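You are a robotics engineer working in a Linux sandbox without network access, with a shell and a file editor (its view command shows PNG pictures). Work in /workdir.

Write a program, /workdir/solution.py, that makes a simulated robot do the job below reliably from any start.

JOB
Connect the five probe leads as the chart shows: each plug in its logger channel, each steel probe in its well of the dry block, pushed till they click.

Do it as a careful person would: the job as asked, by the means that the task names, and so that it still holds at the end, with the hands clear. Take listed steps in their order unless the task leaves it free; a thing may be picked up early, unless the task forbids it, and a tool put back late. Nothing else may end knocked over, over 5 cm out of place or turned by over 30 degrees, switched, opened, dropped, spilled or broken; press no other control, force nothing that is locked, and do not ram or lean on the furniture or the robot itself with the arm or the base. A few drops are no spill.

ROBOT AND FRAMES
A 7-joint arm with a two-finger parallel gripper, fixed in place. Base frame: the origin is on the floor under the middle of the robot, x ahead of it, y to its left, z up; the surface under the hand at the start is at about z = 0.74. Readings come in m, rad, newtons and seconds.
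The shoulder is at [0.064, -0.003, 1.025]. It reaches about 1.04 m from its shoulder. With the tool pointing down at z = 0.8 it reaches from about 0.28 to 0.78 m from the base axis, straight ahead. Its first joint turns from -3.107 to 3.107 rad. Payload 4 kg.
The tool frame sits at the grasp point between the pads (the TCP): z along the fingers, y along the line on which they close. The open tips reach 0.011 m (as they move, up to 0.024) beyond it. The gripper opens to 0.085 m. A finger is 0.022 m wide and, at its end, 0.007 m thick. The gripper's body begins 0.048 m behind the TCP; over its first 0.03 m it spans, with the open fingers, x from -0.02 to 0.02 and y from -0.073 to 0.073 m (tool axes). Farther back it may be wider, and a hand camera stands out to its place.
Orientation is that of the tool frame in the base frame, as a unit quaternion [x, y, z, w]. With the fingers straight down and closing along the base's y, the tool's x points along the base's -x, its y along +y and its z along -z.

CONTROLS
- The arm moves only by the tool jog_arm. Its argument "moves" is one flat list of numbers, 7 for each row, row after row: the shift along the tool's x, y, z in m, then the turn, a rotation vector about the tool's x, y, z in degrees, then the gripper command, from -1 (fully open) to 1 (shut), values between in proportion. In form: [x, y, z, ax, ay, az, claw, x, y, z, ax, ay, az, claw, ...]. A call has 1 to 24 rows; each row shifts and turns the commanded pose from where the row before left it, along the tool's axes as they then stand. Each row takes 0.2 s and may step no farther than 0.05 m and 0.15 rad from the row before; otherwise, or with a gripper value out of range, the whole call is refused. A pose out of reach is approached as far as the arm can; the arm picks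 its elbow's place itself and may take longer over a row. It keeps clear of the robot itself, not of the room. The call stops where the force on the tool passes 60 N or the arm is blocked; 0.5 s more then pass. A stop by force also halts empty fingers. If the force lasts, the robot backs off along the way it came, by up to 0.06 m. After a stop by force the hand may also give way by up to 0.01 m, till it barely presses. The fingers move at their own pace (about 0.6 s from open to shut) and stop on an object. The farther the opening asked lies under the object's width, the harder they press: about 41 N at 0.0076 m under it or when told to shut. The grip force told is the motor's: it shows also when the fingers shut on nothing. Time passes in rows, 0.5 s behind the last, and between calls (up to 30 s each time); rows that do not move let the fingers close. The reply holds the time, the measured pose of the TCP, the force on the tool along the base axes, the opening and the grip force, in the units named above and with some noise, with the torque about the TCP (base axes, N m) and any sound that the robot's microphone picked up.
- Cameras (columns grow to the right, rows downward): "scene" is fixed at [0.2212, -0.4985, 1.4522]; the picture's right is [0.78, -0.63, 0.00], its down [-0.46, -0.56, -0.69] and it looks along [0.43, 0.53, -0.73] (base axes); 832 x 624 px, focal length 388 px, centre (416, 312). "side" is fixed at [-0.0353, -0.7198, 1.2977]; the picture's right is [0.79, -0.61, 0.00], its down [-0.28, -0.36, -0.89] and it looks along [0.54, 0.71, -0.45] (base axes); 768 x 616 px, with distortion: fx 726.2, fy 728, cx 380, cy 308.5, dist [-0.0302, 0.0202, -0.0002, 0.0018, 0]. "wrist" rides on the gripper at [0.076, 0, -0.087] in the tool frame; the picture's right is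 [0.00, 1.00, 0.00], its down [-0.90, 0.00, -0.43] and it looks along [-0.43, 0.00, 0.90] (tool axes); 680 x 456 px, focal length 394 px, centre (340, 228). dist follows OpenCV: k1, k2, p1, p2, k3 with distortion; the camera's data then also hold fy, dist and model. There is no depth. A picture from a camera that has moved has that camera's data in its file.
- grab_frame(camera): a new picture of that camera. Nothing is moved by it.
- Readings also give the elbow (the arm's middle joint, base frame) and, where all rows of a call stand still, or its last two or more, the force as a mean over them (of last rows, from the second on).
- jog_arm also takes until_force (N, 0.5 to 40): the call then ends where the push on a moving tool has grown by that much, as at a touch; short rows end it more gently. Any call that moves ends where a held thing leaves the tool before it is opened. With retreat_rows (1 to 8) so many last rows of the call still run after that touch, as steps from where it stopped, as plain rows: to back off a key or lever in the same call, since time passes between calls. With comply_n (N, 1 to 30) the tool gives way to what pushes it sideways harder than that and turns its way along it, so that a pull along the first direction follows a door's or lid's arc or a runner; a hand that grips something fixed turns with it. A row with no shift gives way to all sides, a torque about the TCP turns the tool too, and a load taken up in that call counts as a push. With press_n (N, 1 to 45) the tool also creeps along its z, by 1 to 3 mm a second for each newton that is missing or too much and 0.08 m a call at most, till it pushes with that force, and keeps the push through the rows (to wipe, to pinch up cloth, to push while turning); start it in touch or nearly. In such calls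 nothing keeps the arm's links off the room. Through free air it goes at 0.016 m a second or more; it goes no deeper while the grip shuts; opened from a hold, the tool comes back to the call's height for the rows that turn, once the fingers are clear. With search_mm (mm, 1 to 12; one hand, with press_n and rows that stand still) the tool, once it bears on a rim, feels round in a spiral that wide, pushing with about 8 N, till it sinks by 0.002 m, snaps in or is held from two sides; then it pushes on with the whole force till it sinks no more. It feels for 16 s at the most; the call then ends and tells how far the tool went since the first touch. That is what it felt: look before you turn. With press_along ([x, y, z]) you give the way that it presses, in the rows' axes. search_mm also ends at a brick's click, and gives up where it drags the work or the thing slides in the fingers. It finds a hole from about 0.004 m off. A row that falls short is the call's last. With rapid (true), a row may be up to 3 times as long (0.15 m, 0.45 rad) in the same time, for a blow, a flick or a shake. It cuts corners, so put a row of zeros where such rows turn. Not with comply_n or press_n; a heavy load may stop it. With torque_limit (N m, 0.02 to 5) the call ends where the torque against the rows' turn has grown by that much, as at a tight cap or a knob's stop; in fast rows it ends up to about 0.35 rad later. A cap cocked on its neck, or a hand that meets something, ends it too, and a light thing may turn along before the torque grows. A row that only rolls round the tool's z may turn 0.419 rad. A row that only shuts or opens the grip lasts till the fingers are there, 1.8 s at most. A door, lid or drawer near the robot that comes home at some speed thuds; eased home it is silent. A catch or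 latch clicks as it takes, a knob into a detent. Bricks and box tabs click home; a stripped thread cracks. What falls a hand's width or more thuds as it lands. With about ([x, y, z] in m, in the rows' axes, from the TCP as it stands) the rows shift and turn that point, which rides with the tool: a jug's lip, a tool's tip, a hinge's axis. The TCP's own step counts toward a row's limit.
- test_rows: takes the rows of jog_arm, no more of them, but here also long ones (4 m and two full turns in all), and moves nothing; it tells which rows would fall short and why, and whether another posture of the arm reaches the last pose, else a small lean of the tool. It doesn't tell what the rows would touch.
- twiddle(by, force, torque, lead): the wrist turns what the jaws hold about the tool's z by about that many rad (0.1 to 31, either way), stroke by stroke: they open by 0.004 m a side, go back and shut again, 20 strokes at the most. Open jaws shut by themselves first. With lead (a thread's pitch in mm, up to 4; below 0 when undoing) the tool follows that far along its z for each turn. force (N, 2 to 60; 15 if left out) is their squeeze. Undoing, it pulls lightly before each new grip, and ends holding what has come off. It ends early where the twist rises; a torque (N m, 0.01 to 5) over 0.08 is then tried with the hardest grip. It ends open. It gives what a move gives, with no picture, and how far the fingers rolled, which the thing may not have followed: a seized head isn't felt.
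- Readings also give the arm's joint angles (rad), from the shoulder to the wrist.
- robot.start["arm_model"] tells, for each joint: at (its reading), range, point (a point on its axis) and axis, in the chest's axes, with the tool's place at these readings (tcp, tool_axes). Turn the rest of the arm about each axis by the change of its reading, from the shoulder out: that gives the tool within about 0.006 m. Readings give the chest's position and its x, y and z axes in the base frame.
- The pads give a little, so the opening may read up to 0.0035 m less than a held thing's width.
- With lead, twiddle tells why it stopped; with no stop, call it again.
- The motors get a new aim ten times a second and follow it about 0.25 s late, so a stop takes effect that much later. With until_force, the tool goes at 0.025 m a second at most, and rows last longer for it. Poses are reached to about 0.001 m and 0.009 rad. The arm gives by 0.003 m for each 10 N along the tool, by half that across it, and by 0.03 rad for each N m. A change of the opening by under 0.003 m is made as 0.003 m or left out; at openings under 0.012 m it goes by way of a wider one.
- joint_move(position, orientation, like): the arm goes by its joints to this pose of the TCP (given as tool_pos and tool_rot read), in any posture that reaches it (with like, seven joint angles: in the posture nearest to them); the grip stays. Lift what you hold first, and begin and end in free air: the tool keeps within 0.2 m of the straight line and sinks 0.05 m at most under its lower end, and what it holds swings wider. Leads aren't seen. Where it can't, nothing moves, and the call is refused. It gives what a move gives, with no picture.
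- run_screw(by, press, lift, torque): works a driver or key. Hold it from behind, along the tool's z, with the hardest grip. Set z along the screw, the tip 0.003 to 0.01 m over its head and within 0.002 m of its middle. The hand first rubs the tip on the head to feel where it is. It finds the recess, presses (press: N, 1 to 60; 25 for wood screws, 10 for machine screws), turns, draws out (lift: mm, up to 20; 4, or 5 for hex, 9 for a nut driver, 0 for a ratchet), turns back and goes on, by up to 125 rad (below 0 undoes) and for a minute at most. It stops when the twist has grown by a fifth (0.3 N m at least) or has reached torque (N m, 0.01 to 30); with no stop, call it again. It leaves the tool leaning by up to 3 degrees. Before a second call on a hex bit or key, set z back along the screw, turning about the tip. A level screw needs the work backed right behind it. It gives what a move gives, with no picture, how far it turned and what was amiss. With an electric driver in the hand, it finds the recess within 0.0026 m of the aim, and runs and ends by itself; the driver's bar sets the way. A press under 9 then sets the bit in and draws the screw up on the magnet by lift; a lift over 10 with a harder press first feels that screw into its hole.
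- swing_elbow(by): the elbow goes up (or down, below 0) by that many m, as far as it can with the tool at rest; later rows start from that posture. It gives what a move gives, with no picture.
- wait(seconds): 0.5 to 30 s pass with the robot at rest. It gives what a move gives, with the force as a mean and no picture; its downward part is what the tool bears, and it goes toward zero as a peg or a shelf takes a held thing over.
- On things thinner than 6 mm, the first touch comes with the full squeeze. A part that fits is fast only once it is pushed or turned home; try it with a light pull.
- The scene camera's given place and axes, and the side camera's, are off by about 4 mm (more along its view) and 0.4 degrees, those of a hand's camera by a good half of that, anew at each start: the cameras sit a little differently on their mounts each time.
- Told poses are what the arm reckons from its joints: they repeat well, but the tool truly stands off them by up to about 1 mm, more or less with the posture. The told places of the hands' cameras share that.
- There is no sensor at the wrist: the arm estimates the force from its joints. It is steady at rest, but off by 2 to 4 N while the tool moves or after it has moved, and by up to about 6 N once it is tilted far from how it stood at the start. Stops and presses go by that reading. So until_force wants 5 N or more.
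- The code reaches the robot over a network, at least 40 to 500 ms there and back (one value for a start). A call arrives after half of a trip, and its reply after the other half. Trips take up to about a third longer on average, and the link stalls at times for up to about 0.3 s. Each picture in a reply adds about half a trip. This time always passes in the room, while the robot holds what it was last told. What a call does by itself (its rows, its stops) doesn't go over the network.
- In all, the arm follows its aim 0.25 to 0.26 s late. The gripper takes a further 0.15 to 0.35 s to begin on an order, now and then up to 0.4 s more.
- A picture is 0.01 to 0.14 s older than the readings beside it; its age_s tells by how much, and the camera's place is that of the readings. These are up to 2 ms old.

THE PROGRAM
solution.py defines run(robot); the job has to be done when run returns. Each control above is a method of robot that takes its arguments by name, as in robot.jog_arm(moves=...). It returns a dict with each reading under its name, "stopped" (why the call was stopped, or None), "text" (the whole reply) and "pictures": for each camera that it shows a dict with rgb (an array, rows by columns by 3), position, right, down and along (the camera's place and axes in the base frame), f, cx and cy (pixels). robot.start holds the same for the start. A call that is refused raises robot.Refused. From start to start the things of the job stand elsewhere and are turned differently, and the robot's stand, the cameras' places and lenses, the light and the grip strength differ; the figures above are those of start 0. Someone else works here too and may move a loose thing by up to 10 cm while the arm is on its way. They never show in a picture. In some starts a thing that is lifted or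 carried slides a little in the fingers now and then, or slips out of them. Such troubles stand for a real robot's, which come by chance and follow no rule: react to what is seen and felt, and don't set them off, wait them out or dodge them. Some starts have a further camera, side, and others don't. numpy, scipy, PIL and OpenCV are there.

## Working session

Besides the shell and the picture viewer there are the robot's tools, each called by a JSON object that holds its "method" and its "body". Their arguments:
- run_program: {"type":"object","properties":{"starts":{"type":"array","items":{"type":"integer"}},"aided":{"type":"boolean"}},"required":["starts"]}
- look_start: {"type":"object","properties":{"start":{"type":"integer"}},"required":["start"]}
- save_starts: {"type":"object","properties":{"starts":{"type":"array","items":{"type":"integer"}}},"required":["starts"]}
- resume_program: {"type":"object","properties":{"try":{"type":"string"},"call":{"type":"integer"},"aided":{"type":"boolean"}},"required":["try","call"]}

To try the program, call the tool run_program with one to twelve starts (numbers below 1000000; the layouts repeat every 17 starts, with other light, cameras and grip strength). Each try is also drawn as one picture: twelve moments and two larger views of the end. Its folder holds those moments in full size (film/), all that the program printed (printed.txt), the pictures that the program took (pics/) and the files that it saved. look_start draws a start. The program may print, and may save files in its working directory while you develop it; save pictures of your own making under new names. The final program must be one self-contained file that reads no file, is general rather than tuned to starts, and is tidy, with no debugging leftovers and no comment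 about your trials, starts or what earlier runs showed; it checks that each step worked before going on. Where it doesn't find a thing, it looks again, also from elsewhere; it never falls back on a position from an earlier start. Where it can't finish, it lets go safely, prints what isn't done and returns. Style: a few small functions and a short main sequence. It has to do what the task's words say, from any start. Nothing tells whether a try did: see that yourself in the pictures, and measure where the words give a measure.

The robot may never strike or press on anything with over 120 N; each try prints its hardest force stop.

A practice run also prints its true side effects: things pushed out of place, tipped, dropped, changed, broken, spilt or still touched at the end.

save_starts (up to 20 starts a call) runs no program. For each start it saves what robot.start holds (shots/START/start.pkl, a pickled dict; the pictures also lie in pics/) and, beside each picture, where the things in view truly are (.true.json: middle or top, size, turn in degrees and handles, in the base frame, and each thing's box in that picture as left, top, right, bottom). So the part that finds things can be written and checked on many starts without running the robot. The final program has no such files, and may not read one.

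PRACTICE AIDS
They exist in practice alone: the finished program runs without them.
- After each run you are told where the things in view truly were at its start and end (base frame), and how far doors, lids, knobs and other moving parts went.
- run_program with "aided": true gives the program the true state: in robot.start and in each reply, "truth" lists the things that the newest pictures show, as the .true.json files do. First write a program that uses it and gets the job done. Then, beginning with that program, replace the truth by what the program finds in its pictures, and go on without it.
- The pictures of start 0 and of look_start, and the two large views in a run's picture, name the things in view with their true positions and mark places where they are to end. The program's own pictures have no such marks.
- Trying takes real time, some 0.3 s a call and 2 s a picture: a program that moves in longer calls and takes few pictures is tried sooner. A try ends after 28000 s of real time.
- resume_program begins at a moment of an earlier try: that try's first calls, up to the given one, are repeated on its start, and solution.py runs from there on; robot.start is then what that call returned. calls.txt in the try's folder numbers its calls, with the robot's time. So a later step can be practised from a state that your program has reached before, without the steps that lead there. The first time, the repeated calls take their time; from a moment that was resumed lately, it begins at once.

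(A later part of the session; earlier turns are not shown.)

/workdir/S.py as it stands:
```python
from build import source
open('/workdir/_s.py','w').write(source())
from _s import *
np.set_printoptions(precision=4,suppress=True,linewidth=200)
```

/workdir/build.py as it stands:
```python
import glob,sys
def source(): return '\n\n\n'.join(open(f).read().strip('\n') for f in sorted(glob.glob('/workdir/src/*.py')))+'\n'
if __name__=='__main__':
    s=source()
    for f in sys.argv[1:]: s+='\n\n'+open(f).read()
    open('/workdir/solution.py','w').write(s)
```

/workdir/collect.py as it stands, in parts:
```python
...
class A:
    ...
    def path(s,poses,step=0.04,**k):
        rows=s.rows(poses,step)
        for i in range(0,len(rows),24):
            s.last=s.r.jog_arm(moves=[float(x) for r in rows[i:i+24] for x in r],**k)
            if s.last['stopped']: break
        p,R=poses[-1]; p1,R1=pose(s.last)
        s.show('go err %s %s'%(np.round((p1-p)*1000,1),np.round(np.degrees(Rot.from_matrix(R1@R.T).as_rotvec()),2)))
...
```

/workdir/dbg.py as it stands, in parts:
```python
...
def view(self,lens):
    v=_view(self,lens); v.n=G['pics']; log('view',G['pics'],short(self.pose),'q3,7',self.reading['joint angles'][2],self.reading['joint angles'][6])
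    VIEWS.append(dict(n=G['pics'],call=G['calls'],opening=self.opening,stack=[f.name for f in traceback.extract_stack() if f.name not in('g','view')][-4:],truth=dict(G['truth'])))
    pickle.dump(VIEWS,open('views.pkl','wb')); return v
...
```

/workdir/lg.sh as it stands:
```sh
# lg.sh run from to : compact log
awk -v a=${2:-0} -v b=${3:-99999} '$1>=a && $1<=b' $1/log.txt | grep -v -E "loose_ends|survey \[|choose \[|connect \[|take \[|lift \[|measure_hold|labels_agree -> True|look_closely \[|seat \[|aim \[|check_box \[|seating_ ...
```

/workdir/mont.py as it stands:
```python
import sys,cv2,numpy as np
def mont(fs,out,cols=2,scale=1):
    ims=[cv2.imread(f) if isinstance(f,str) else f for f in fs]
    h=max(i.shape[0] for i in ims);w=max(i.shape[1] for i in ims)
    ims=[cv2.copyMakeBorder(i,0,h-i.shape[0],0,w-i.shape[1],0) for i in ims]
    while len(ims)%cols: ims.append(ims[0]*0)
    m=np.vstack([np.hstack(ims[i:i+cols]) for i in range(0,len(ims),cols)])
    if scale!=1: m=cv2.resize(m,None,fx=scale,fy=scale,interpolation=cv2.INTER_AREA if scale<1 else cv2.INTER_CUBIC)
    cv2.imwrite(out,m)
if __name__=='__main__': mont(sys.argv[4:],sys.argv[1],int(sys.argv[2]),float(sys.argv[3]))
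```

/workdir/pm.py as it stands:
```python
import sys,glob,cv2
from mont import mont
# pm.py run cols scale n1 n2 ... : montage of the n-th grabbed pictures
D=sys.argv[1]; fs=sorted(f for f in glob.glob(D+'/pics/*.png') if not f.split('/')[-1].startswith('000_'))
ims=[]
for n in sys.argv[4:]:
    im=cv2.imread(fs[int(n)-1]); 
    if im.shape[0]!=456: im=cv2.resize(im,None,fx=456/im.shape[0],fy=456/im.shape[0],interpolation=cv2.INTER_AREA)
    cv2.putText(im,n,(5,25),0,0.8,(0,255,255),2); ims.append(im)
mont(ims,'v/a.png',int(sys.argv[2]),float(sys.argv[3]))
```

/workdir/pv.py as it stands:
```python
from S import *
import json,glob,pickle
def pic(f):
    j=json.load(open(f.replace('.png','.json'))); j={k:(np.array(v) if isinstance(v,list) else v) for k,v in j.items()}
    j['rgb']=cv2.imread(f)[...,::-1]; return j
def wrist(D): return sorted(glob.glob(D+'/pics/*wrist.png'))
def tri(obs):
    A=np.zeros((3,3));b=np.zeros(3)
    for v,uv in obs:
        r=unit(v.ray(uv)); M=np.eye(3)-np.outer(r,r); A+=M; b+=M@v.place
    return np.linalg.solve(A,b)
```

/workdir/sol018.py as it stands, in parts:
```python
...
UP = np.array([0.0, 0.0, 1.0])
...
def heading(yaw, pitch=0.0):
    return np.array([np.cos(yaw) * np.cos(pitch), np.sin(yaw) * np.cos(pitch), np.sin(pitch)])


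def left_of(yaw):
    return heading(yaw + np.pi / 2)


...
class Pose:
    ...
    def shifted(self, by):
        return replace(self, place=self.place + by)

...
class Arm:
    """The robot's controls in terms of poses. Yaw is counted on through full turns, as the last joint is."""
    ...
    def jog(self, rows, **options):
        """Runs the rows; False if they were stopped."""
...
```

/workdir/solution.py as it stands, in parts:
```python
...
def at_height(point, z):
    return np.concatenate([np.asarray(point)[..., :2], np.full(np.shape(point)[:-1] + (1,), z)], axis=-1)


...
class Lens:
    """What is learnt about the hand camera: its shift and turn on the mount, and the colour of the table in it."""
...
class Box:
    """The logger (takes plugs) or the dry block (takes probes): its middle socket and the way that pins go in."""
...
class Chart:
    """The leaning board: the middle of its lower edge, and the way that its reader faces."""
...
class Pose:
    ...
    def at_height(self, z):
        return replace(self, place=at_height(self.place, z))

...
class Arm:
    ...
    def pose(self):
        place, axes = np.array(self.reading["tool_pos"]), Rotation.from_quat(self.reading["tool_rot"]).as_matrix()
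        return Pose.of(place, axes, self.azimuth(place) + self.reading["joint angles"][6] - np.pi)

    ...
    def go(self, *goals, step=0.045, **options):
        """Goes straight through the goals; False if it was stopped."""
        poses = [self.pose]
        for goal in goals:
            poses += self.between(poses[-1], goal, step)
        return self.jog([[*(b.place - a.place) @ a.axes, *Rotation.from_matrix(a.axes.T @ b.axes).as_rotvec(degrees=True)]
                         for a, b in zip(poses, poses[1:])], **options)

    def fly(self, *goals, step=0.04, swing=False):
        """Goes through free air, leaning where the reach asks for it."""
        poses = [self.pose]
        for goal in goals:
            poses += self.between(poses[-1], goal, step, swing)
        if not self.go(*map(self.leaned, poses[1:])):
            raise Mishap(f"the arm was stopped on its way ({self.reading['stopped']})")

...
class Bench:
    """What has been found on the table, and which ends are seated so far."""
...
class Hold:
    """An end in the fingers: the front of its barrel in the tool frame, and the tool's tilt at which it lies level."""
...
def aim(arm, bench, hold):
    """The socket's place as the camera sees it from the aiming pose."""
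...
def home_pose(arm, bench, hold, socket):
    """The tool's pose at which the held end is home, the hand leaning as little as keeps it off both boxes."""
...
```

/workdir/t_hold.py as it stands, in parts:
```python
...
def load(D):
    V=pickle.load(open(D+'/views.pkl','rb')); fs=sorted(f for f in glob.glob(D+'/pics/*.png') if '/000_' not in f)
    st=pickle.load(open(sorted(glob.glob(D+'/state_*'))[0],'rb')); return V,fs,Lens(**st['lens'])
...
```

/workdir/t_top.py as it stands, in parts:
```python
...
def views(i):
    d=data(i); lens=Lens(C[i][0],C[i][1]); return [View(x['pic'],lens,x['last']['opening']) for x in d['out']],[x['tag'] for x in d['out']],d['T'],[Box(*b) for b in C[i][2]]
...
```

```bash
cd /workdir; cat runs/019_start3/log.txt | sed -E 's/ +/ /g; s/ None None//'
```

```text
start [-28.1 0. 0. ] tilt 0.0 F [ 0.3 0.4 -0.3] M [-0.33 -0.15 0.13]
1x(3,0,0) {} [-25.5 -0. 0. ] tilt 0.0 F [-0.5 0.5 0. ] M [-0.17 -0.24 0.04]
1x(3,0,0) {} [-24.2 -0. 0.2] tilt -0.1 F [-3.7 0.8 1.3] M [-0.27 -0.28 0.13]
1x(3,0,0) {} [-22.9 0. 0.3] tilt -0.3 F [-6.4 0. 2.4] M [-0.28 -0.23 0.08]
1x(3,0,0) {} [-19. 0. 0.3] tilt -0.2 F [-4.8 0.7 2.1] M [-0.29 -0.11 0.13]
1x(3,0,0) {} [-17.5 -0.1 0.3] tilt -0.3 F [-6.6 -0.1 2.8] M [-0.16 -0.1 0.09]
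1x(3,0,0) {} [-16.6 -0.1 0.3] tilt -0.5 F [-10.5 -0.2 4.6] M [-0.05 -0.01 0.06]
1x(0,1,0) {} [-16.6 -0.1 0.3] tilt -0.6 F [-9.7 -0.1 2.8] M [-0.07 0.03 0.06]
1x(0,1,0) {} [-16.4 -0. 0.5] tilt -0.8 F [-8.9 -0.1 0.8] M [-0.08 0.07 0.12]
1x(0,1,0) {} [-16.4 -0.1 0.8] tilt -0.9 F [-8.3 -0.2 -1. ] M [-0.01 0.12 0.21]
1x(0,1,0) {} [-16.2 -0. 1.1] tilt -1.2 F [-7.3 0.2 -3. ] M [-0.11 0.3 0.16]
back [-28.2 0.2 0.2] tilt -0.3 F [-0.5 1.3 3.4] M [ 0. -0.17 0.2 ]

1x(3,0.4,0) {} [-26.2 0.1 -0.1] tilt -0.5 F [-1.3 2.5 1.4] M [-0.18 -0.12 0.06]
1x(3,0.4,0) {} [-25. 0.3 -0.1] tilt -0.8 F [-4.4 2.2 2.2] M [-0.19 0.02 0.05]
1x(3,0.4,0) {} [-22.4 0.2 -0.3] tilt -1.0 F [-6.8 2.1 2.6] M [-0.25 0.08 0.25]
1x(3,0.4,0) {} [-20.2 0.3 -0.1] tilt -1.2 F [-7.1 1.7 1.8] M [-0.25 -0. 0.12]
1x(3,0.4,0) {} [-18.2 0.1 0. ] tilt -1.3 F [-7.7 2.8 1.7] M [-0.34 0.05 0.25]
1x(3,0.4,0) {} [-17.1 0.3 0.1] tilt -1.6 F [-10.6 2.3 1.4] M [-0.44 0.12 0.22]
back [-27.2 -0.3 0.7] tilt 0.2 F [-0.2 0.6 2.7] M [ 0.04 -0.38 0.1 ]

1x(0,1,0) {} [-28.2 -0. 0.6] tilt -0.1 F [0.3 0.3 1.2] M [ 0.01 -0.2 0.13]
1x(3,0,0) {} [-26.1 -0.2 0.9] tilt -0.2 F [-2.1 0.1 2.5] M [-0.15 0.03 -0.06]
1x(3,0,0) {} [-24.9 0.1 0.9] tilt -0.3 F [-5.9 0.3 3.5] M [-0.25 -0.16 -0.08]
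1x(3,0,0) {} [-20.9 -0.3 0.7] tilt -0.4 F [-4.7 0.1 2.4] M [-0.2 -0.2 0.01]
1x(3,0,0) {} [-19.1 -0. 0.5] tilt -0.4 F [-5.6 0.1 1.7] M [-0.17 -0.17 -0.06]
1x(3,0,0) {} [-17.9 0.3 0.2] tilt -0.5 F [-9.8 -0. 3.8] M [-0.2 -0.12 0.06]
1x(3,0,0) {} [-17.3 0.1 -0.3] tilt -1.0 F [-13. 0.3 3.8] M [-0.19 -0.06 0.11]
back [-33.5 0.3 1.2] tilt -0.4 F [-1.2 0.3 2.3] M [ 0.42 -0.21 -0.15]

1x(0,-1,0) {} [-33.6 0.3 1. ] tilt -0.3 F [-0.9 0.2 4. ] M [ 0.43 -0.31 -0.08]
1x(3,0,0) {} [-30.6 0.1 0.2] tilt -0.4 F [-0.5 1. 2.4] M [ 0.08 -0.19 0.18]
1x(3,0,0) {} [-27.8 -0.1 0.2] tilt -0.6 F [-0.5 0.7 0.1] M [-0.09 -0.19 0.1 ]
1x(3,0,0) {} [-26.4 -0.1 0.1] tilt -0.3 F [-2.5 0.2 1.4] M [-0.09 -0.29 0.17]
1x(3,0,0) {} [-24.8 0. -0.2] tilt -0.7 F [-5.1 0.5 0.7] M [-0.14 -0.12 0.06]
1x(3,0,0) {} [-21.7 -0.1 -0.2] tilt -0.8 F [-4.3 1. 0.8] M [-0.16 0.07 -0.06]
1x(3,0,0) {} [-19.3 0.1 -0.2] tilt -0.8 F [-5.3 1. 1.3] M [-0.09 0.09 -0.11]
back [-28.3 0.6 0.6] tilt 0.2 F [ 0.9 0.7 -1.5] M [-0.09 -0.06 -0.07]

1x(0,0,1.5) {'about': [-0.04, 0, 0.02]} [-29.2 -0.1 -0.7] tilt 1.9 F [ 0.5 1.8 -1.2] M [ 0.15 -0.12 0.1 ]
1x(3,0,0) {} [-26.9 -0. -1. ] tilt 1.9 F [-2.5 2.1 -0.5] M [-0.12 -0.03 -0.04]
1x(3,0,0) {} [-25.5 -0. -0.8] tilt 1.9 F [-6. 0.6 1.6] M [-0.07 -0.16 -0.09]
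1x(3,0,0) {} [-23.1 -0.1 -0.6] tilt 1.6 F [-4.6 0.3 0.2] M [-0.02 0.01 0. ]
1x(3,0,0) {} [-20.1 0.3 -0.7] tilt 1.6 F [-6.1 0.4 0.5] M [-0.05 -0.03 -0.11]
1x(3,0,0) {} [-19.3 0.2 -0.8] tilt 1.7 F [-10.7 0.4 3.8] M [ 0.04 -0.24 -0.07]
1x(3,0,0) {} [-18.2 -0. -1.1] tilt 1.3 F [-13.8 0.3 4.2] M [-0.02 -0.15 -0.06]
back [-34.1 0.6 1.1] tilt -0.9 F [-0.4 0.3 -1.3] M [ 0.05 -0.09 0.01]

1x(0,0,-1.5) {'about': [-0.04, 0, 0.02]} [-33.3 0.3 2.5] tilt -2.5 F [-0.2 0.6 1.3] M [-0.16 -0.05 -0.21]
1x(3,0,0) {} [-30.6 0.3 2.1] tilt -2.3 F [-1.5 0.6 1.7] M [-0.01 -0.51 -0.17]
1x(3,0,0) {} [-30.5 0.4 2.2] tilt -2.4 F [-5.2 -0.1 2.3] M [ 0.05 -0.56 -0.15]
1x(3,0,0) {} [-27.8 0.3 1. ] tilt -2.7 F [-5.1 -0.7 2.1] M [ 0.14 -0.15 -0.06]
1x(3,0,0) {} [-26. 0.2 0.5] tilt -2.9 F [-6.2 -0.8 0.4] M [ 0.09 -0.2 0.12]
1x(3,0,0) {} [-24.3 0.3 0. ] tilt -3.2 F [-7.8 -1.3 -0.2] M [ 0.09 -0.11 0.17]
1x(3,0,0) {} [-20.7 0.3 -0.2] tilt -3.2 F [-6.7 -0.9 -0.7] M [ 0.09 0.03 -0.04]
back [-23.8 -0.1 -0.5] tilt 0.7 F [ 19.3 -0.7 -18.1] M [ 0.11 -0.37 0. ]

3x(2,0,0) {'comply_n': 2} [-23.7 -0.1 -0.4] tilt 0.3 F [ 10.4 -1. -13. ] M [ 0.05 -0.44 0.07]
3x(2,0,0) {'comply_n': 2} [-23.5 -0.1 -0.2] tilt -0.5 F [ 0.2 -0. -9.2] M [ 0.04 -0.33 0.06]
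3x(2,0,0) {'comply_n': 2} [-23.1 -0.2 0.3] tilt -1.2 F [-9.2 -0.1 -6.4] M [ 0.07 -0.16 0.08]
back [-23.8 -0.2 0.1] tilt 0.9 F [ 11.1 -0.6 -14. ] M [ 0.14 -0.1 0.18]

8x(0,0,0) {'press_n': 14, 'press_along': [-0.9876420107113781, -0.0024073274710266586, 0.15670821118381872]} [-22.1 -0.1 0.1] tilt -0.8 F [-12.5 -1.1 -4.3] M [-0.09 0.14 0.14]
back [-22.7 -0.1 0. ] tilt 0.9 F [ 13.9 -1.3 -15.2] M [-0.12 0.09 -0.07]
```

```bash
cd /workdir; cat > exp/e2.py <<'E'
np.set_printoptions(precision=2,suppress=True,linewidth=200)
def run(robot):
    arm=Arm(robot); arm.claw=1.0
    P=arm.pose; way=heading(P.yaw); home=P.shifted(0.0281*way); A=np.array([way,left_of(P.yaw),UP])
    f=open('log.txt','w'); ax=P.axes; C=np.zeros(6); piv=np.array([-0.04,0,0.025])
    def state():
        p=arm.pose; return (A@(p.place-home.place)*1000),np.degrees(p.tilt-home.tilt),A@arm.force
    def to(*goals,still=2):
        nonlocal C
        rows=[]
        for g in goals:
            g=np.array(g,float); d=g-C; C=g
            rows.append([*(d[:3]@A/1000@ax),*((d[3:]*[1,-1,1])@A@ax)])
        arm.jog(rows+[np.zeros(6)]*still,about=piv.tolist())
    def line(g,n): to(*np.linspace(C,g,n+1)[1:])
    def trial(name,base,ff=np.zeros(6),dither=None):
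        line(base,3); out=[]; x=0; F=0
        for i in range(16):
            x+=2.5 if F<17 else 0
            g=np.array(base,float)+ff*F; g[0]=x
            to(*([g+s*np.array(dither) for s in (1,1,-1,-1)] if dither else []),g)
            p,t,Fv=state(); F=-Fv[0]; out.append('%.0f:%.0f/%.0f'%(p[0],F,Fv[2]))
            if p[0]>-9 or (F>17 and not dither): break
        print(name,' '.join(out),'tilt %.1f'%t,file=f,flush=True)
        line(np.r_[-8,base[1:]],12); line([0,0,0,0,0,0],4); print('   back',*state(),file=f,flush=True)
    trial('plain',[0,0,0,0,0,0])
    trial('pitch-1',[0,0,0,0,-1,0])
    trial('pitch-2',[0,0,0,0,-2,0])
    trial('ff z',[0,0,0,0,0,0],np.array([0,0,0.2,0,0,0]))
    trial('ff z,p',[0,0,0,0,0,0],np.array([0,0,0.2,0,0.08,0]))
    trial('roll',[0,0,0,0,0,0],dither=[0,0,0,4,0,0])
    trial('pitchd',[0,0,0,0,0,0],dither=[0,0,0,0,2,0])
    trial('yawd',[0,0,0,0,0,0],dither=[0,0,0,0,0,2])
    trial('zd',[0,0,0,0,0,0],dither=[0,0,2.5,0,0,0])
    trial('plain',[0,0,0,0,0,0])
E
python3 build.py exp/e2.py
```

```text
(no output)
```

{"method": "resume_program", "body": {"try": "018_start3", "call": 66}}

```text
start 3: the program ran to its end; ended at 368 s after 138 calls; force stops 0; side effects: tp red lead probe is still touched; picture: runs/020_start3/film.png
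truly, at the start (base frame, m): red lead middle [0.326, 0.441, 0.744]; red plug middle [0.29, 0.352, 0.747], turned -57.0 degrees; red probe middle [0.299, 0.311, 0.747], turned -57.0 degrees; yellow lead middle [0.849, 0.26, 0.743]; yellow plug middle [0.73, 0.206, 0.747], turned -57.0 degrees; yellow probe middle [0.739, 0.164, 0.747], turned -57.0 degrees; green lead middle [0.267, 0.526, 0.743]; green plug middle [0.16, 0.451, 0.747], turned -46.0 degrees; green probe middle [0.177, 0.411, 0.747], turned -46.0 degrees; blue lead middle [0.904, 0.157, 0.743]; blue plug middle [0.777, 0.126, 0.747], turned -67.0 degrees; blue probe middle [0.778, 0.083, 0.747], turned -67.0 degrees; white lead middle [0.215, 0.701, 0.743]; white plug middle [0.165, 0.581, 0.747], turned -14.0 degrees; white probe middle [0.2, 0.556, 0.747], turned -14.0 degrees; probe logger middle [0.44, 0.438, 0.783], turned -47.0 degrees
truly, at the end (base frame, m): red lead middle [0.38, 0.208, 0.75]; red plug middle [0.331, 0.364, 0.748], turned 69.0 degrees; red probe middle [0.486, 0.186, 0.782], turned 121.0 degrees; yellow lead middle [0.849, 0.26, 0.743]; yellow plug middle [0.73, 0.206, 0.747], turned -57.0 degrees; yellow probe middle [0.739, 0.164, 0.747], turned -57.0 degrees; green lead middle [0.267, 0.526, 0.743]; green plug middle [0.16, 0.451, 0.747], turned -46.0 degrees; green probe middle [0.177, 0.411, 0.747], turned -46.0 degrees; blue lead middle [0.904, 0.157, 0.743]; blue plug middle [0.777, 0.126, 0.747], turned -67.0 degrees; blue probe middle [0.778, 0.083, 0.747], turned -67.0 degrees; white lead middle [0.215, 0.701, 0.743]; white plug middle [0.165, 0.581, 0.747], turned -14.0 degrees; white probe middle [0.2, 0.556, 0.747], turned -14.0 degrees; dry block middle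 [0.549, 0.224, 0.791], turned -59.0 degrees
```

```bash
cd /workdir; cat runs/020_start3/log.txt | sed -E 's/ +/ /g; s/ None None//'
```

```text
plain -26:-1/-1 -25:2/0 -23:5/2 -20:4/2 -18:4/2 -17:8/3 -17:10/4 -16:15/6 -16:18/7 tilt -1.0
 back [-28.1 0. -0.2] 0.20195369380846762 [-0.1 0.41 0.4 ]
pitch-1 -25:0/-0 -24:3/1 -23:6/3 -20:5/3 -18:6/2 -17:9/4 -16:12/4 -16:14/5 -15:17/6 tilt -1.9
 back [-27.48 -0.14 0.1 ] 0.28145227334914347 [ 0.12 -0.19 -1.9 ]
pitch-2 -25:2/0 -24:4/1 -23:6/1 -19:5/0 -17:5/0 -16:9/1 -15:12/3 -15:14/3 -14:16/3 -14:19/4 tilt -3.3
 back [-27.11 0.1 0.2 ] 0.057427358251377444 [-0.62 0.72 0.6 ]
ff z -26:3/2 -24:6/3 -22:7/2 -20:6/2 -19:6/1 -18:10/2 -17:12/2 -16:15/3 -16:18/2 tilt -1.2
 back [-27.33 0.12 0.4 ] 0.16757612057497018 [-1.13 0.45 0.9 ]
ff z,p -26:4/2 -25:6/2 -23:7/1 -21:7/0 -20:8/1 -19:9/1 -18:12/2 -17:15/3 -17:17/2 -13:14/0 -10:15/0 -8:15/2 tilt -0.0
 back [-29.27 0. -0.1 ] -0.19176440448659715 [-5.52 -0.06 0.5 ]
roll -27:3/-1 -24:4/-1 -22:4/1 -21:8/1 -20:11/2 -19:14/3 -18:16/3 -16:16/2 -14:16/2 -11:16/4 -9:14/6 -7:16/6 tilt -1.2
 back [-29.2 0.31 -1.7 ] 0.057427358251377444 [-6.21 0.94 2.4 ]
pitchd -26:4/0 -23:3/-0 -22:5/1 -21:8/0 -20:11/4 -19:13/2 -18:14/4 -14:14/4 -12:12/3 -9:14/4 -7:14/2 tilt -1.3
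 back [-19.8 -0.56 -1.9 ] 0.9810934239336976 [ 7.82 0.19 -3.7 ]
yawd -20:-4/-2 -20:0/0 -20:4/1 -19:6/2 -19:10/2 -18:11/3 -17:15/6 -15:18/7 -14:15/4 -13:18/5 -12:15/5 -11:17/6 -10:17/5 -9:15/5 tilt -1.3
 back [-26.71 -0.02 -2. ] -0.016407871318196102 [-5.61 1.16 5.3 ]
zd -24:4/3 -22:5/1 -20:7/3 -19:11/4 -19:12/5 -18:14/7 -18:17/8 -18:17/8 -18:18/8 -18:18/8 -17:18/8 -17:18/8 -17:18/8 -17:18/6 -17:18/6 -17:18/6 tilt -1.4
 back [-26.9 -0.14 -1.4 ] -0.04893566152892436 [-6.74 1.6 4.3 ]
plain -23:6/4 -21:6/4 -21:9/5 -20:13/5 -19:15/6 -19:18/8 tilt -1.1
 back [-26.73 -0.24 -2.1 ] -0.30188444826932265 [-6.62 1.42 2.9 ]
```

```bash
cd /workdir; cat > t_depth.py <<'E'
from pv import *
import sys
D=sys.argv[1]; V=pickle.load(open(D+'/views.pkl','rb')); last=None
for v in V:
    T=v['truth']
    if 'dry block' not in T or v['call']<int(sys.argv[2]) or v['call']>int(sys.argv[3]): continue
    b=T['dry block']; c=np.array(b['centre']); y=np.radians(b['yaw']+90); A=np.array([heading(y),left_of(y),UP])
    s='blk %s %s '%(c[:2],b['yaw'])+' '.join('%s%s t%s'%(k[0],((A@(np.array(t['centre'])-c))*1000).round(0),t.get('tilt')) for k,t in T.items() if k.endswith(' probe') and np.linalg.norm(np.array(t['centre'])-c)<0.14)
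    if s!=last: print(v['call'],v['n'],s)
    last=s
E
python3 t_depth.py runs/018_start3 480 540 | sed -E 's/ +/ /g'; python3 t_depth.py runs/018_start6 580 800 | sed -E 's/ +/ /g'; W=150 bash lg.sh runs/018_start6 586 615 | grep -v "stops so far: 1'\]$"
```

```text
486 120 blk [0.55 0.224] -59.0 r[-50. 1. -9.] t90 y[-51. 81. -9.] t90 g[-49. -80. -9.] t90 w[-50. -40. -9.] t90
489 121 blk [0.55 0.224] -59.0 r[-50. 1. -9.] t90 y[-51. 81. -9.] t90 g[-49. -80. -9.] t90 b[-104. 40. -8.] t90 w[-50. -40. -9.] t90
515 122 blk [0.502 0.202] -55.0 r[-50. -0. -9.] t91 y[-51. 80. -9.] t91 g[-50. -80. -9.] t91 b[-62. 39. -9.] t91 w[-50. -40. -9.] t91
584 146 blk [0.564 0.156] -55.0 r[-51. 0. -9.] t90 y[-51. 81. -9.] t90 g[-51. -79. -9.] t90 w[-51. -39. -9.] t90
587 147 blk [0.564 0.156] -55.0 r[-51. 0. -9.] t90 y[-51. 81. -9.] t90 g[-51. -79. -9.] t90 b[-105. 42. -9.] t90 w[-51. -39. -9.] t90
609 148 blk [0.532 0.14 ] -50.0 r[-50. 1. -9.] t91 y[-50. 80. -9.] t91 g[-51. -79. -9.] t91 b[-69. 41. -10.] t91 w[-50. -39. -9.] t91
761 199 blk [0.54 0.149] -47.0 r[-52. 0. -9.] t91 y[-52. 80. -9.] t90 g[-50. -80. -9.] t90 b[-69. 40. -9.] t91 w[-51. -40. -9.] t90
 587 1015.5 view 147 P([0.4358 0.1179 0.8011] y-5.68 t0.14 r0.00) q3,7 0.187 -2.398
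 587 1015.5 TRUE probe tip true-est [-0.7 -0.7 0.2] pitch true 0.0 est -0.1 dyaw 0.2
 587 1015.5 line_up -> P([0.4806 0.1482 0.8012] y-5.68 t0.14 r0.00)
 587 1015.5 enter [ P([0.4806 0.1482 0.8012] y-5.68 t0.14 r0.00) 0.0400]
 588 1016.8 . [-46. -0.1 0.1] F [1.2 0.5 1.1] M [-0.24 0.19 -0.06] op 0.0143 {'until_force': 9} []
 589 1017.6 . [-44.5 -0.4 0.1] F [-0.6 1.1 1.9] M [-0.34 -0.02 -0.1 ] op 0.0143 {} []
 590 1018.5 . [-45.4 0.3 -0. ] F [-0.5 -0.7 1.2] M [ 0.03 -0.09 -0.04] op 0.0143 {} []
 591 1020.9 . [-28.9 -0.2 -0.5] F [ 0.1 -0.3 1.8] M [-0.19 0.07 -0.07] op 0.0143 {'until_force': 6} []
 591 1020.9 enter -> True
 592 1023.4 . [-11.3 -0.3 -0.9] F [-15.9 -1.4 6.9] M [-0.12 0.39 -0.05] op 0.0143 {} []
 593 1024.4 . [-8.4 -0.2 -0.7] F [-15.8 -1.6 6. ] M [-0.17 0.37 -0.11] op 0.0143 {} []
 594 1025.4 . [-5.5 -0.3 -0.9] F [-15.6 -2.5 5.5] M [ 0.05 0.5 -0.15] op 0.0143 {} []
 595 1026.5 . [-3.1 -0.2 -0.7] F [-16.5 -1.6 5.5] M [-0.06 0.37 -0.11] op 0.0143 {} []
 596 1027.5 . [-1.2 -0.2 -0.7] F [-17.9 -1.1 7.2] M [-0.14 0.46 -0.15] op 0.0143 {} []
 597 1028.6 . [-0.8 -0.2 -0.7] F [-22.8 -1.1 8.5] M [-0.13 0.37 -0.14] op 0.0143 {} []
 598 1029.6 . [-0.4 -0.4 -1. ] F [-26.5 -1.1 9.6] M [-0.07 0.51 -0.1 ] op 0.0143 {} []
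 599 1030.6 . [ 0.3 -0.6 -1. ] F [-29.4 -1.4 8.8] M [-0.16 0.66 -0.16] op 0.0143 {} []
 600 1031.7 . [ 5.6 0.1 -1.9] F [-25.5 -0.8 6.5] M [-0.05 0.72 -0.19] op 0.0143 {} []
 601 1032.7 . [ 5.8 0.2 -1.9] F [-30.5 -1.1 7.7] M [-0.02 0.62 -0.19] op 0.0143 {} []
 602 1033.8 . [10.3 1.3 -2.1] F [-27.9 0.4 7.6] M [-0.1 0.56 -0.32] op 0.015 {} []
 603 1034.6 . [ 9.9 1.3 -2.1] F [-8.3 1.4 0.8] M [-0.14 0.38 -0.26] op 0.015 {} []
 603 1034.6 push_home -> False
 604 1038.6 !! seat the blue probe did not click into its socket
 604 1038.6 set_down [ G(E(blue [0.2295 0.3477] y2.02 q1954) P([0.2337 0.3409 0.7663] y-4.26 t0.14 r-0.00) direct=True c0.00) [0.4478 0.3008 0.782 ]]
 604 1038.6 carry_tethered [ [0.4478 0.3008 0.782 ] P([0.2381 0.3332 0.9083] y-3.29 t0.14 r-0.00)]
 605 1040.2 . jog_arm [0.4453, 0.12, 0.8899] [0.1, 0.6, 1.0] ['stopped in row 4: the held thing left the tool; the commanded pose is now the measured 
 605 1040.2 !! carry_tethered the arm was stopped on its way (stopped in row 4: the held thing left the tool; the commanded pose is now the measured o
 605 1040.2 !! set_down the arm was stopped on its way (stopped in row 4: the held thing left the tool; the commanded pose is now the measured one)
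 605 1040.2 !! connect the arm was stopped on its way (stopped in row 4: the held thing left the tool; the commanded pose is now the measured one)
 609 1045.7 view 148 P([0.42 0.33 0.9898] y-5.14 t-0.00 r-0.00) q3,7 0.161 -2.676
 612 1050.0 view 149 P([0.5234 0.129 0.9896] y-5.61 t-0.01 r-0.00) q3,7 0.344 -2.606
 615 1053.5 view 150 P([0.4643 0.1371 1.0091] y-5.56 t0.00 r0.00) q3,7 0.332 -2.627
 615 1053.5 box moved probe [-28.9 -19.6] 5.04
```

```bash
cd /workdir; python3 - <<'E'
import glob,cv2
from mont import mont
def P(D,n): return cv2.imread(sorted(f for f in glob.glob(f'runs/{D}/pics/*.png') if '/000_' not in f)[n-1])
mont([P('018_start6',146),P('018_start6',147),P('018_start3',120),P('018_start3',121)],'v/a.png',2,1.1)
E
```

```text
(no output)
```

View /workdir/v/a.png

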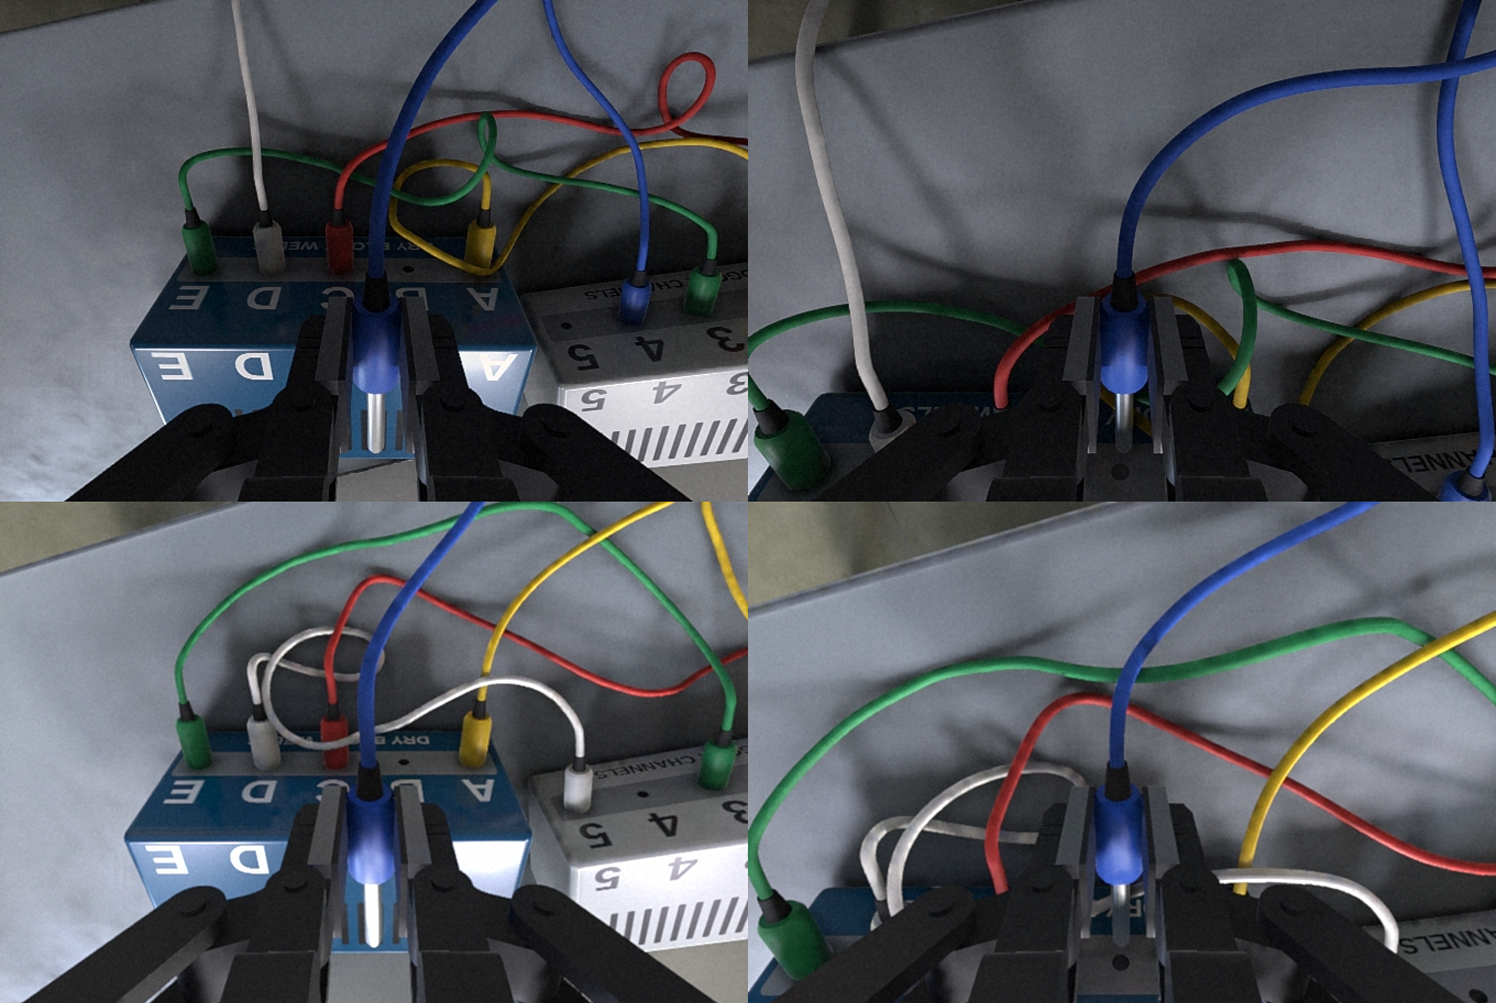

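```bash
cd /workdir
cat > endm.py <<'E'
import sys,glob,cv2,pickle
from mont import mont
ims=[]
for D in sys.argv[1:]:
    V=pickle.load(open(D+'/views.pkl','rb')); fs=sorted(f for f in glob.glob(D+'/pics/*.png') if '/000_' not in f)
    v=[v for v in V if 'inspect' in v['stack']][-1]
    im=cv2.imread(fs[v['n']-1])[:340]; cv2.putText(im,D.split('/')[-1],(5,25),0,0.8,(0,255,255),2); ims.append(im)
mont(ims,'v/a.png',3,0.75)
E
python3 endm.py runs/018_start{1,3,6,7,11,13,14,15,16}
```

```text
(no output)
```

View /workdir/v/a.png

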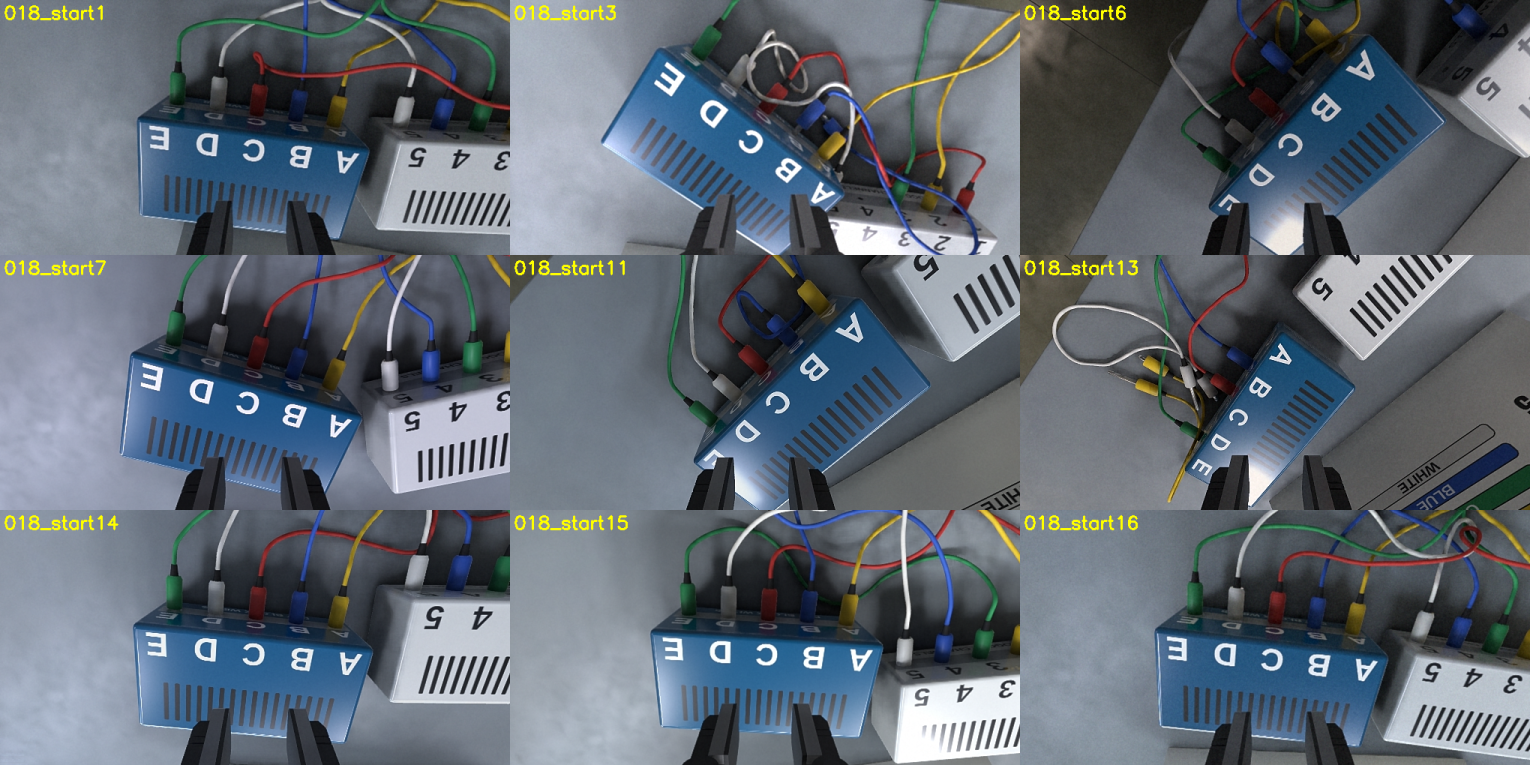

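```bash
cd /workdir; for s in 3 6 11; do echo == $s; grep -E "take ->|carry_teth|scene|landing" runs/018_start$s/log.txt | sed -E 's/ +/ /g; s/direct.*//' | cut -c1-150 | awk -v s=$s '(s==3 && $1>320 && $1<440)||(s!=3 && $1<105)'; done
```

```text
== 3
 327 565.4 take -> G(E(white [0.2056 0.5701] y4.51 q1865) P([0.2073 0.5779 0.7669] y-1.77 t0.14 r-0.00) 
 334 570.3 landing_spot -> [ 0.6398 -0.0242 0.74 ]
 341 597.5 scene 80 seat
 400 683.2 take -> G(E(blue [0.7927 0.088 ] y3.55 q2643) P([0.795 0.0895 0.7668] y-5.88 t0.14 r-0.00) 
 401 684.4 carry_tethered [ [0.7773 0.1244 0.747 ] P([ 0.6397 -0.0242 0.9088] y-5.46 t0.14 r-0.00)]
 430 744.0 take -> G(E(white [0.6482 0.024 ] y5.83 q1750) P([0.642 0.0274 0.7663] y-0.46 t0.14 r0.00) 
 431 745.9 carry_tethered [ [0.5283 0.1635 0.782 ] P([0.3992 0.317 0.9162] y0.76 t0.14 r0.00)]
 434 752.7 scene 106 seat
== 6
 46 95.4 take -> G(E(yellow [ 0.621 -0.0418] y3.87 q1719) P([ 0.6276 -0.0369 0.767 ] y-2.41 t0.14 r0.01) 
 53 100.2 landing_spot -> [ 0.6319 -0.0694 0.74 ]
 60 125.2 scene 20 seat
 90 175.1 take -> G(E(yellow [ 0.6577 -0.0564] y5.92 q2103) P([ 0.6498 -0.0532 0.7658] y-0.36 t0.15 r0.00) 
 91 176.4 carry_tethered [ [0.468 0.1857 0.782 ] P([0.361 0.2977 0.916 ] y0.80 t0.14 r0.00)]
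 94 183.7 scene 26 seat
== 11
 44 108.3 take -> G(E(blue [ 0.4831 -0.2629] y3.78 q1974) P([ 0.489 -0.2586 0.7661] y-2.50 t0.13 r-0.00) 
 51 113.5 landing_spot -> [ 0.5191 -0.3393 0.74 ]
 58 138.9 scene 20 seat
 92 191.4 take -> G(E(blue [ 0.5263 -0.2969] y3.80 q2100) P([ 0.5295 -0.2931 0.767 ] y-2.48 t0.01 r0.08) 
 93 192.6 carry_tethered [ [ 0.6099 -0.1024 0.782 ] P([ 0.5288 -0.3384 0.909 ] y-1.90 t0.01 r0.08)]
```

```bash
cd /workdir; cat > mkres.py <<'E'
# mkres.py RUN statecall exp.py : solution.py = src + dbg + restore() + exp (exp defines main(arm, bench))
import sys,glob,pickle,base64,os
from build import source
D=sys.argv[1]; f=[x for x in sorted(glob.glob(D+'/state_*')) if int(x[-8:-4])<=int(sys.argv[2])][-1]
st=pickle.load(open(f,'rb'))
if os.path.exists(D+'/lens2.pkl'): st['lens']=pickle.load(open(D+'/lens2.pkl','rb'))
s=source()+'\n\n'+open('dbg.py').read()+f'''
ST=pickle.loads(base64.b64decode({base64.b64encode(pickle.dumps(st))!r}))
def restore(robot):
    arm=Arm.__new__(Arm); arm.robot,arm.reading,arm.snaps,arm.shoulder=robot,robot.start,0,ST['shoulder']
    arm.claw=1.0 if robot.start['opening']<0.018 else 1-2*robot.start['opening']/0.085
    b=Bench(); b.lens=Lens(**ST['lens']); b.boxes={{k:Box(**v) for k,v in ST['boxes'].items()}}; b.chart=Chart(**ST['chart'])
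    b.wiring,b.edge,b.seated,b.misses=ST['wiring'],ST['edge'],ST['seated'],ST['misses']
    return arm,b
def _run(robot): main(*restore(robot))
'''+open(sys.argv[3]).read()
open('solution.py','w').write(s); print(f,st['seated'])
E
cat > exp/e3.py <<'E'
def main(arm,bench):
    hold=Hold('blue','probe',np.array([-0.0198,0,0.0225]),0.137); start=arm.pose
    socket=aim(arm,bench,hold); home=home_pose(arm,bench,hold,socket); way=heading(home.yaw)
    ready=home.shifted(-0.046*way)
    for dip,back in ((0.02,0),(0.03,0.03)):
        arm.fly(ready.at_height(arm.pose.place[2]),ready.shifted(0.075*UP))
        arm.go(ready,step=0.01,until_force=9); arm.view(bench.lens)
        arm.go(ready.shifted(-dip*UP),ready.shifted(-dip*UP-back*way),step=0.005,until_force=9); arm.view(bench.lens)
        arm.go(ready.shifted(-back*way)); arm.go(start); arm.view(bench.lens)
E
python3 mkres.py runs/018_start3 486 exp/e3.py
```

```text
runs/018_start3/state_0464.pkl {('red', 'probe'), ('yellow', 'plug'), ('yellow', 'probe'), ('green', 'plug'), ('white', 'plug'), ('green', 'probe'), ('white', 'probe'), ('red', 'plug')}
```

{"method": "resume_program", "body": {"try": "018_start3", "call": 486}}

```text
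start 3: the program ran to its end; ended at 847 s after 17 calls; force stops 0; side effects: tp blue lead probe is still touched; picture: runs/021_start3/film.png
truly, at the start (base frame, m): red lead middle [0.326, 0.441, 0.744]; red plug middle [0.29, 0.352, 0.747], turned -57.0 degrees; red probe middle [0.299, 0.311, 0.747], turned -57.0 degrees; yellow lead middle [0.849, 0.26, 0.743]; yellow plug middle [0.73, 0.206, 0.747], turned -57.0 degrees; yellow probe middle [0.739, 0.164, 0.747], turned -57.0 degrees; green lead middle [0.267, 0.526, 0.743]; green plug middle [0.16, 0.451, 0.747], turned -46.0 degrees; green probe middle [0.177, 0.411, 0.747], turned -46.0 degrees; blue lead middle [0.904, 0.157, 0.743]; blue plug middle [0.777, 0.126, 0.747], turned -67.0 degrees; blue probe middle [0.778, 0.083, 0.747], turned -67.0 degrees; white lead middle [0.215, 0.701, 0.743]; white plug middle [0.165, 0.581, 0.747], turned -14.0 degrees; white probe middle [0.2, 0.556, 0.747], turned -14.0 degrees; probe logger middle [0.44, 0.438, 0.783], turned -47.0 degrees
truly, at the end (base frame, m): red lead middle [0.376, 0.293, 0.759]; red plug middle [0.338, 0.451, 0.782], turned -46.0 degrees; red probe middle [0.507, 0.199, 0.782], turned 121.0 degrees; yellow lead middle [0.209, 0.352, 0.743]; yellow plug middle [0.357, 0.404, 0.748], turned 163.0 degrees; yellow probe middle [0.178, 0.524, 0.747], turned 162.0 degrees; green lead middle [0.386, 0.211, 0.762]; green plug middle [0.393, 0.393, 0.782], turned 134.0 degrees; green probe middle [0.549, 0.13, 0.782], turned 121.0 degrees; blue lead middle [0.302, 0.242, 0.793]; blue plug middle [0.24, 0.424, 0.748], turned 26.0 degrees; blue probe middle [0.449, 0.186, 0.899], turned 121.0 degrees; white lead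 middle [0.462, 0.073, 0.747]; white plug middle [0.598, -0.024, 0.748], turned -123.0 degrees; white probe middle [0.502, 0.143, 0.782], turned 129.0 degrees; dry block middle [0.55, 0.224, 0.791], turned -59.0 degrees
 calls 17 pics 7 t 846.5 real 83 cpu 1
```

```bash
cd /workdir; ls runs/021_start3/pics; python3 pm.py runs/021_start3 3 0.75 2 3 4 5 6 7
```

```text
537_wrist.json
537_wrist.png
538_wrist.json
538_wrist.png
541_wrist.json
541_wrist.png
543_wrist.json
543_wrist.png
546_wrist.json
546_wrist.png
549_wrist.json
549_wrist.png
551_wrist.json
551_wrist.png
554_wrist.json
554_wrist.png
```

View /workdir/v/a.png

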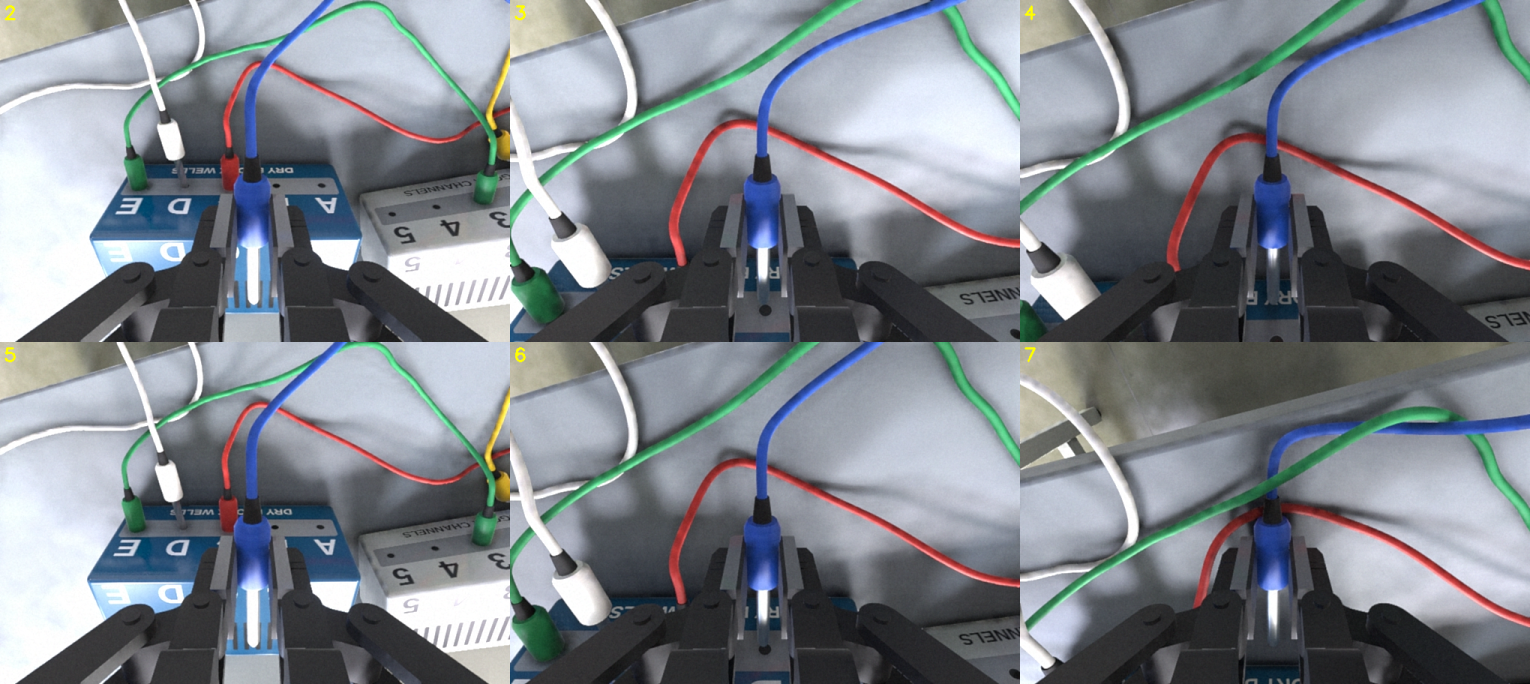

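```bash
cd /workdir; W=140 bash lg.sh runs/018_start12 | tail -22; python3 pm.py runs/018_start12 3 0.75 10 11 12 13 14 15
```

```text
 6 6.9 view 2 P([0.3689 0.1472 1.1193] y0.00 t-0.00 r0.00) q3,7 0.117 2.714
 8 9.3 view 3 P([ 0.3907 -0.0857 1.1206] y-0.70 t-0.00 r-0.00) q3,7 0.429 2.723
 8 9.3 find_box [ [ ] plug]
 8 9.3 find_box -> B(plug [0.3457 0.4009] 43.90)
 8 9.3 find_box [ [ ] probe]
 8 9.3 find_box -> B(probe [0.5099 0.2474] 46.66)
 10 39.9 view 4 P([0.5111 0.248 0.9909] y0.10 t0.00 r0.00) q3,7 0.145 2.805
 13 43.3 view 5 P([0.4612 0.1966 0.999 ] y0.06 t0.10 r-0.00) q3,7 0.168 2.752
 15 44.7 view 6 P([0.4752 0.2121 0.8999] y0.07 t0.10 r0.00) q3,7 0.173 2.787
 18 48.6 view 7 P([0.3471 0.4024 0.9891] y0.55 t0.00 r-0.01) q3,7 -0.024 2.73
 21 52.1 view 8 P([0.2958 0.3516 0.9989] y0.58 t0.10 r-0.00) q3,7 -0.042 2.681
 23 53.5 view 9 P([0.3089 0.3663 0.9002] y0.58 t0.10 r0.00) q3,7 -0.021 2.674
 23 53.5 [B(plug [0.345 0.4008] 44.01) B(probe [0.5093 0.2486] 46.34)] Lens(mount=array([ 0.0005, -0.0006, -0.0021, -0.0021, -0.0033, -0.000
 23 53.5 study_chart [ ]
 26 57.1 view 10 P([0.4038 0.3579 1.0694] y0.62 t0.61 r-0.00) q3,7 0.026 2.676
 28 58.5 view 11 P([0.4315 0.385 1.1196] y0.63 t0.62 r-0.00) q3,7 0.012 2.772
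 30 60.1 view 12 P([0.3526 0.3556 1.0705] y0.77 t0.62 r-0.00) q3,7 -0.044 2.827
 32 61.7 view 13 P([0.4204 0.3248 1.0696] y0.47 t0.62 r0.00) q3,7 -0.007 2.475
 34 63.7 view 14 P([0.327 0.4237 1.1197] y0.79 t0.62 r-0.00) q3,7 -0.161 2.639
 36 65.8 view 15 P([0.4899 0.3289 1.1197] y0.35 t0.62 r0.01) q3,7 0.093 2.555
 38 67.6 view 16 P([0.3591 0.3179 1.1606] y0.62 t0.62 r-0.00) q3,7 -0.019 2.721
 38 67.6 !! study_chart the chart could not be read
```

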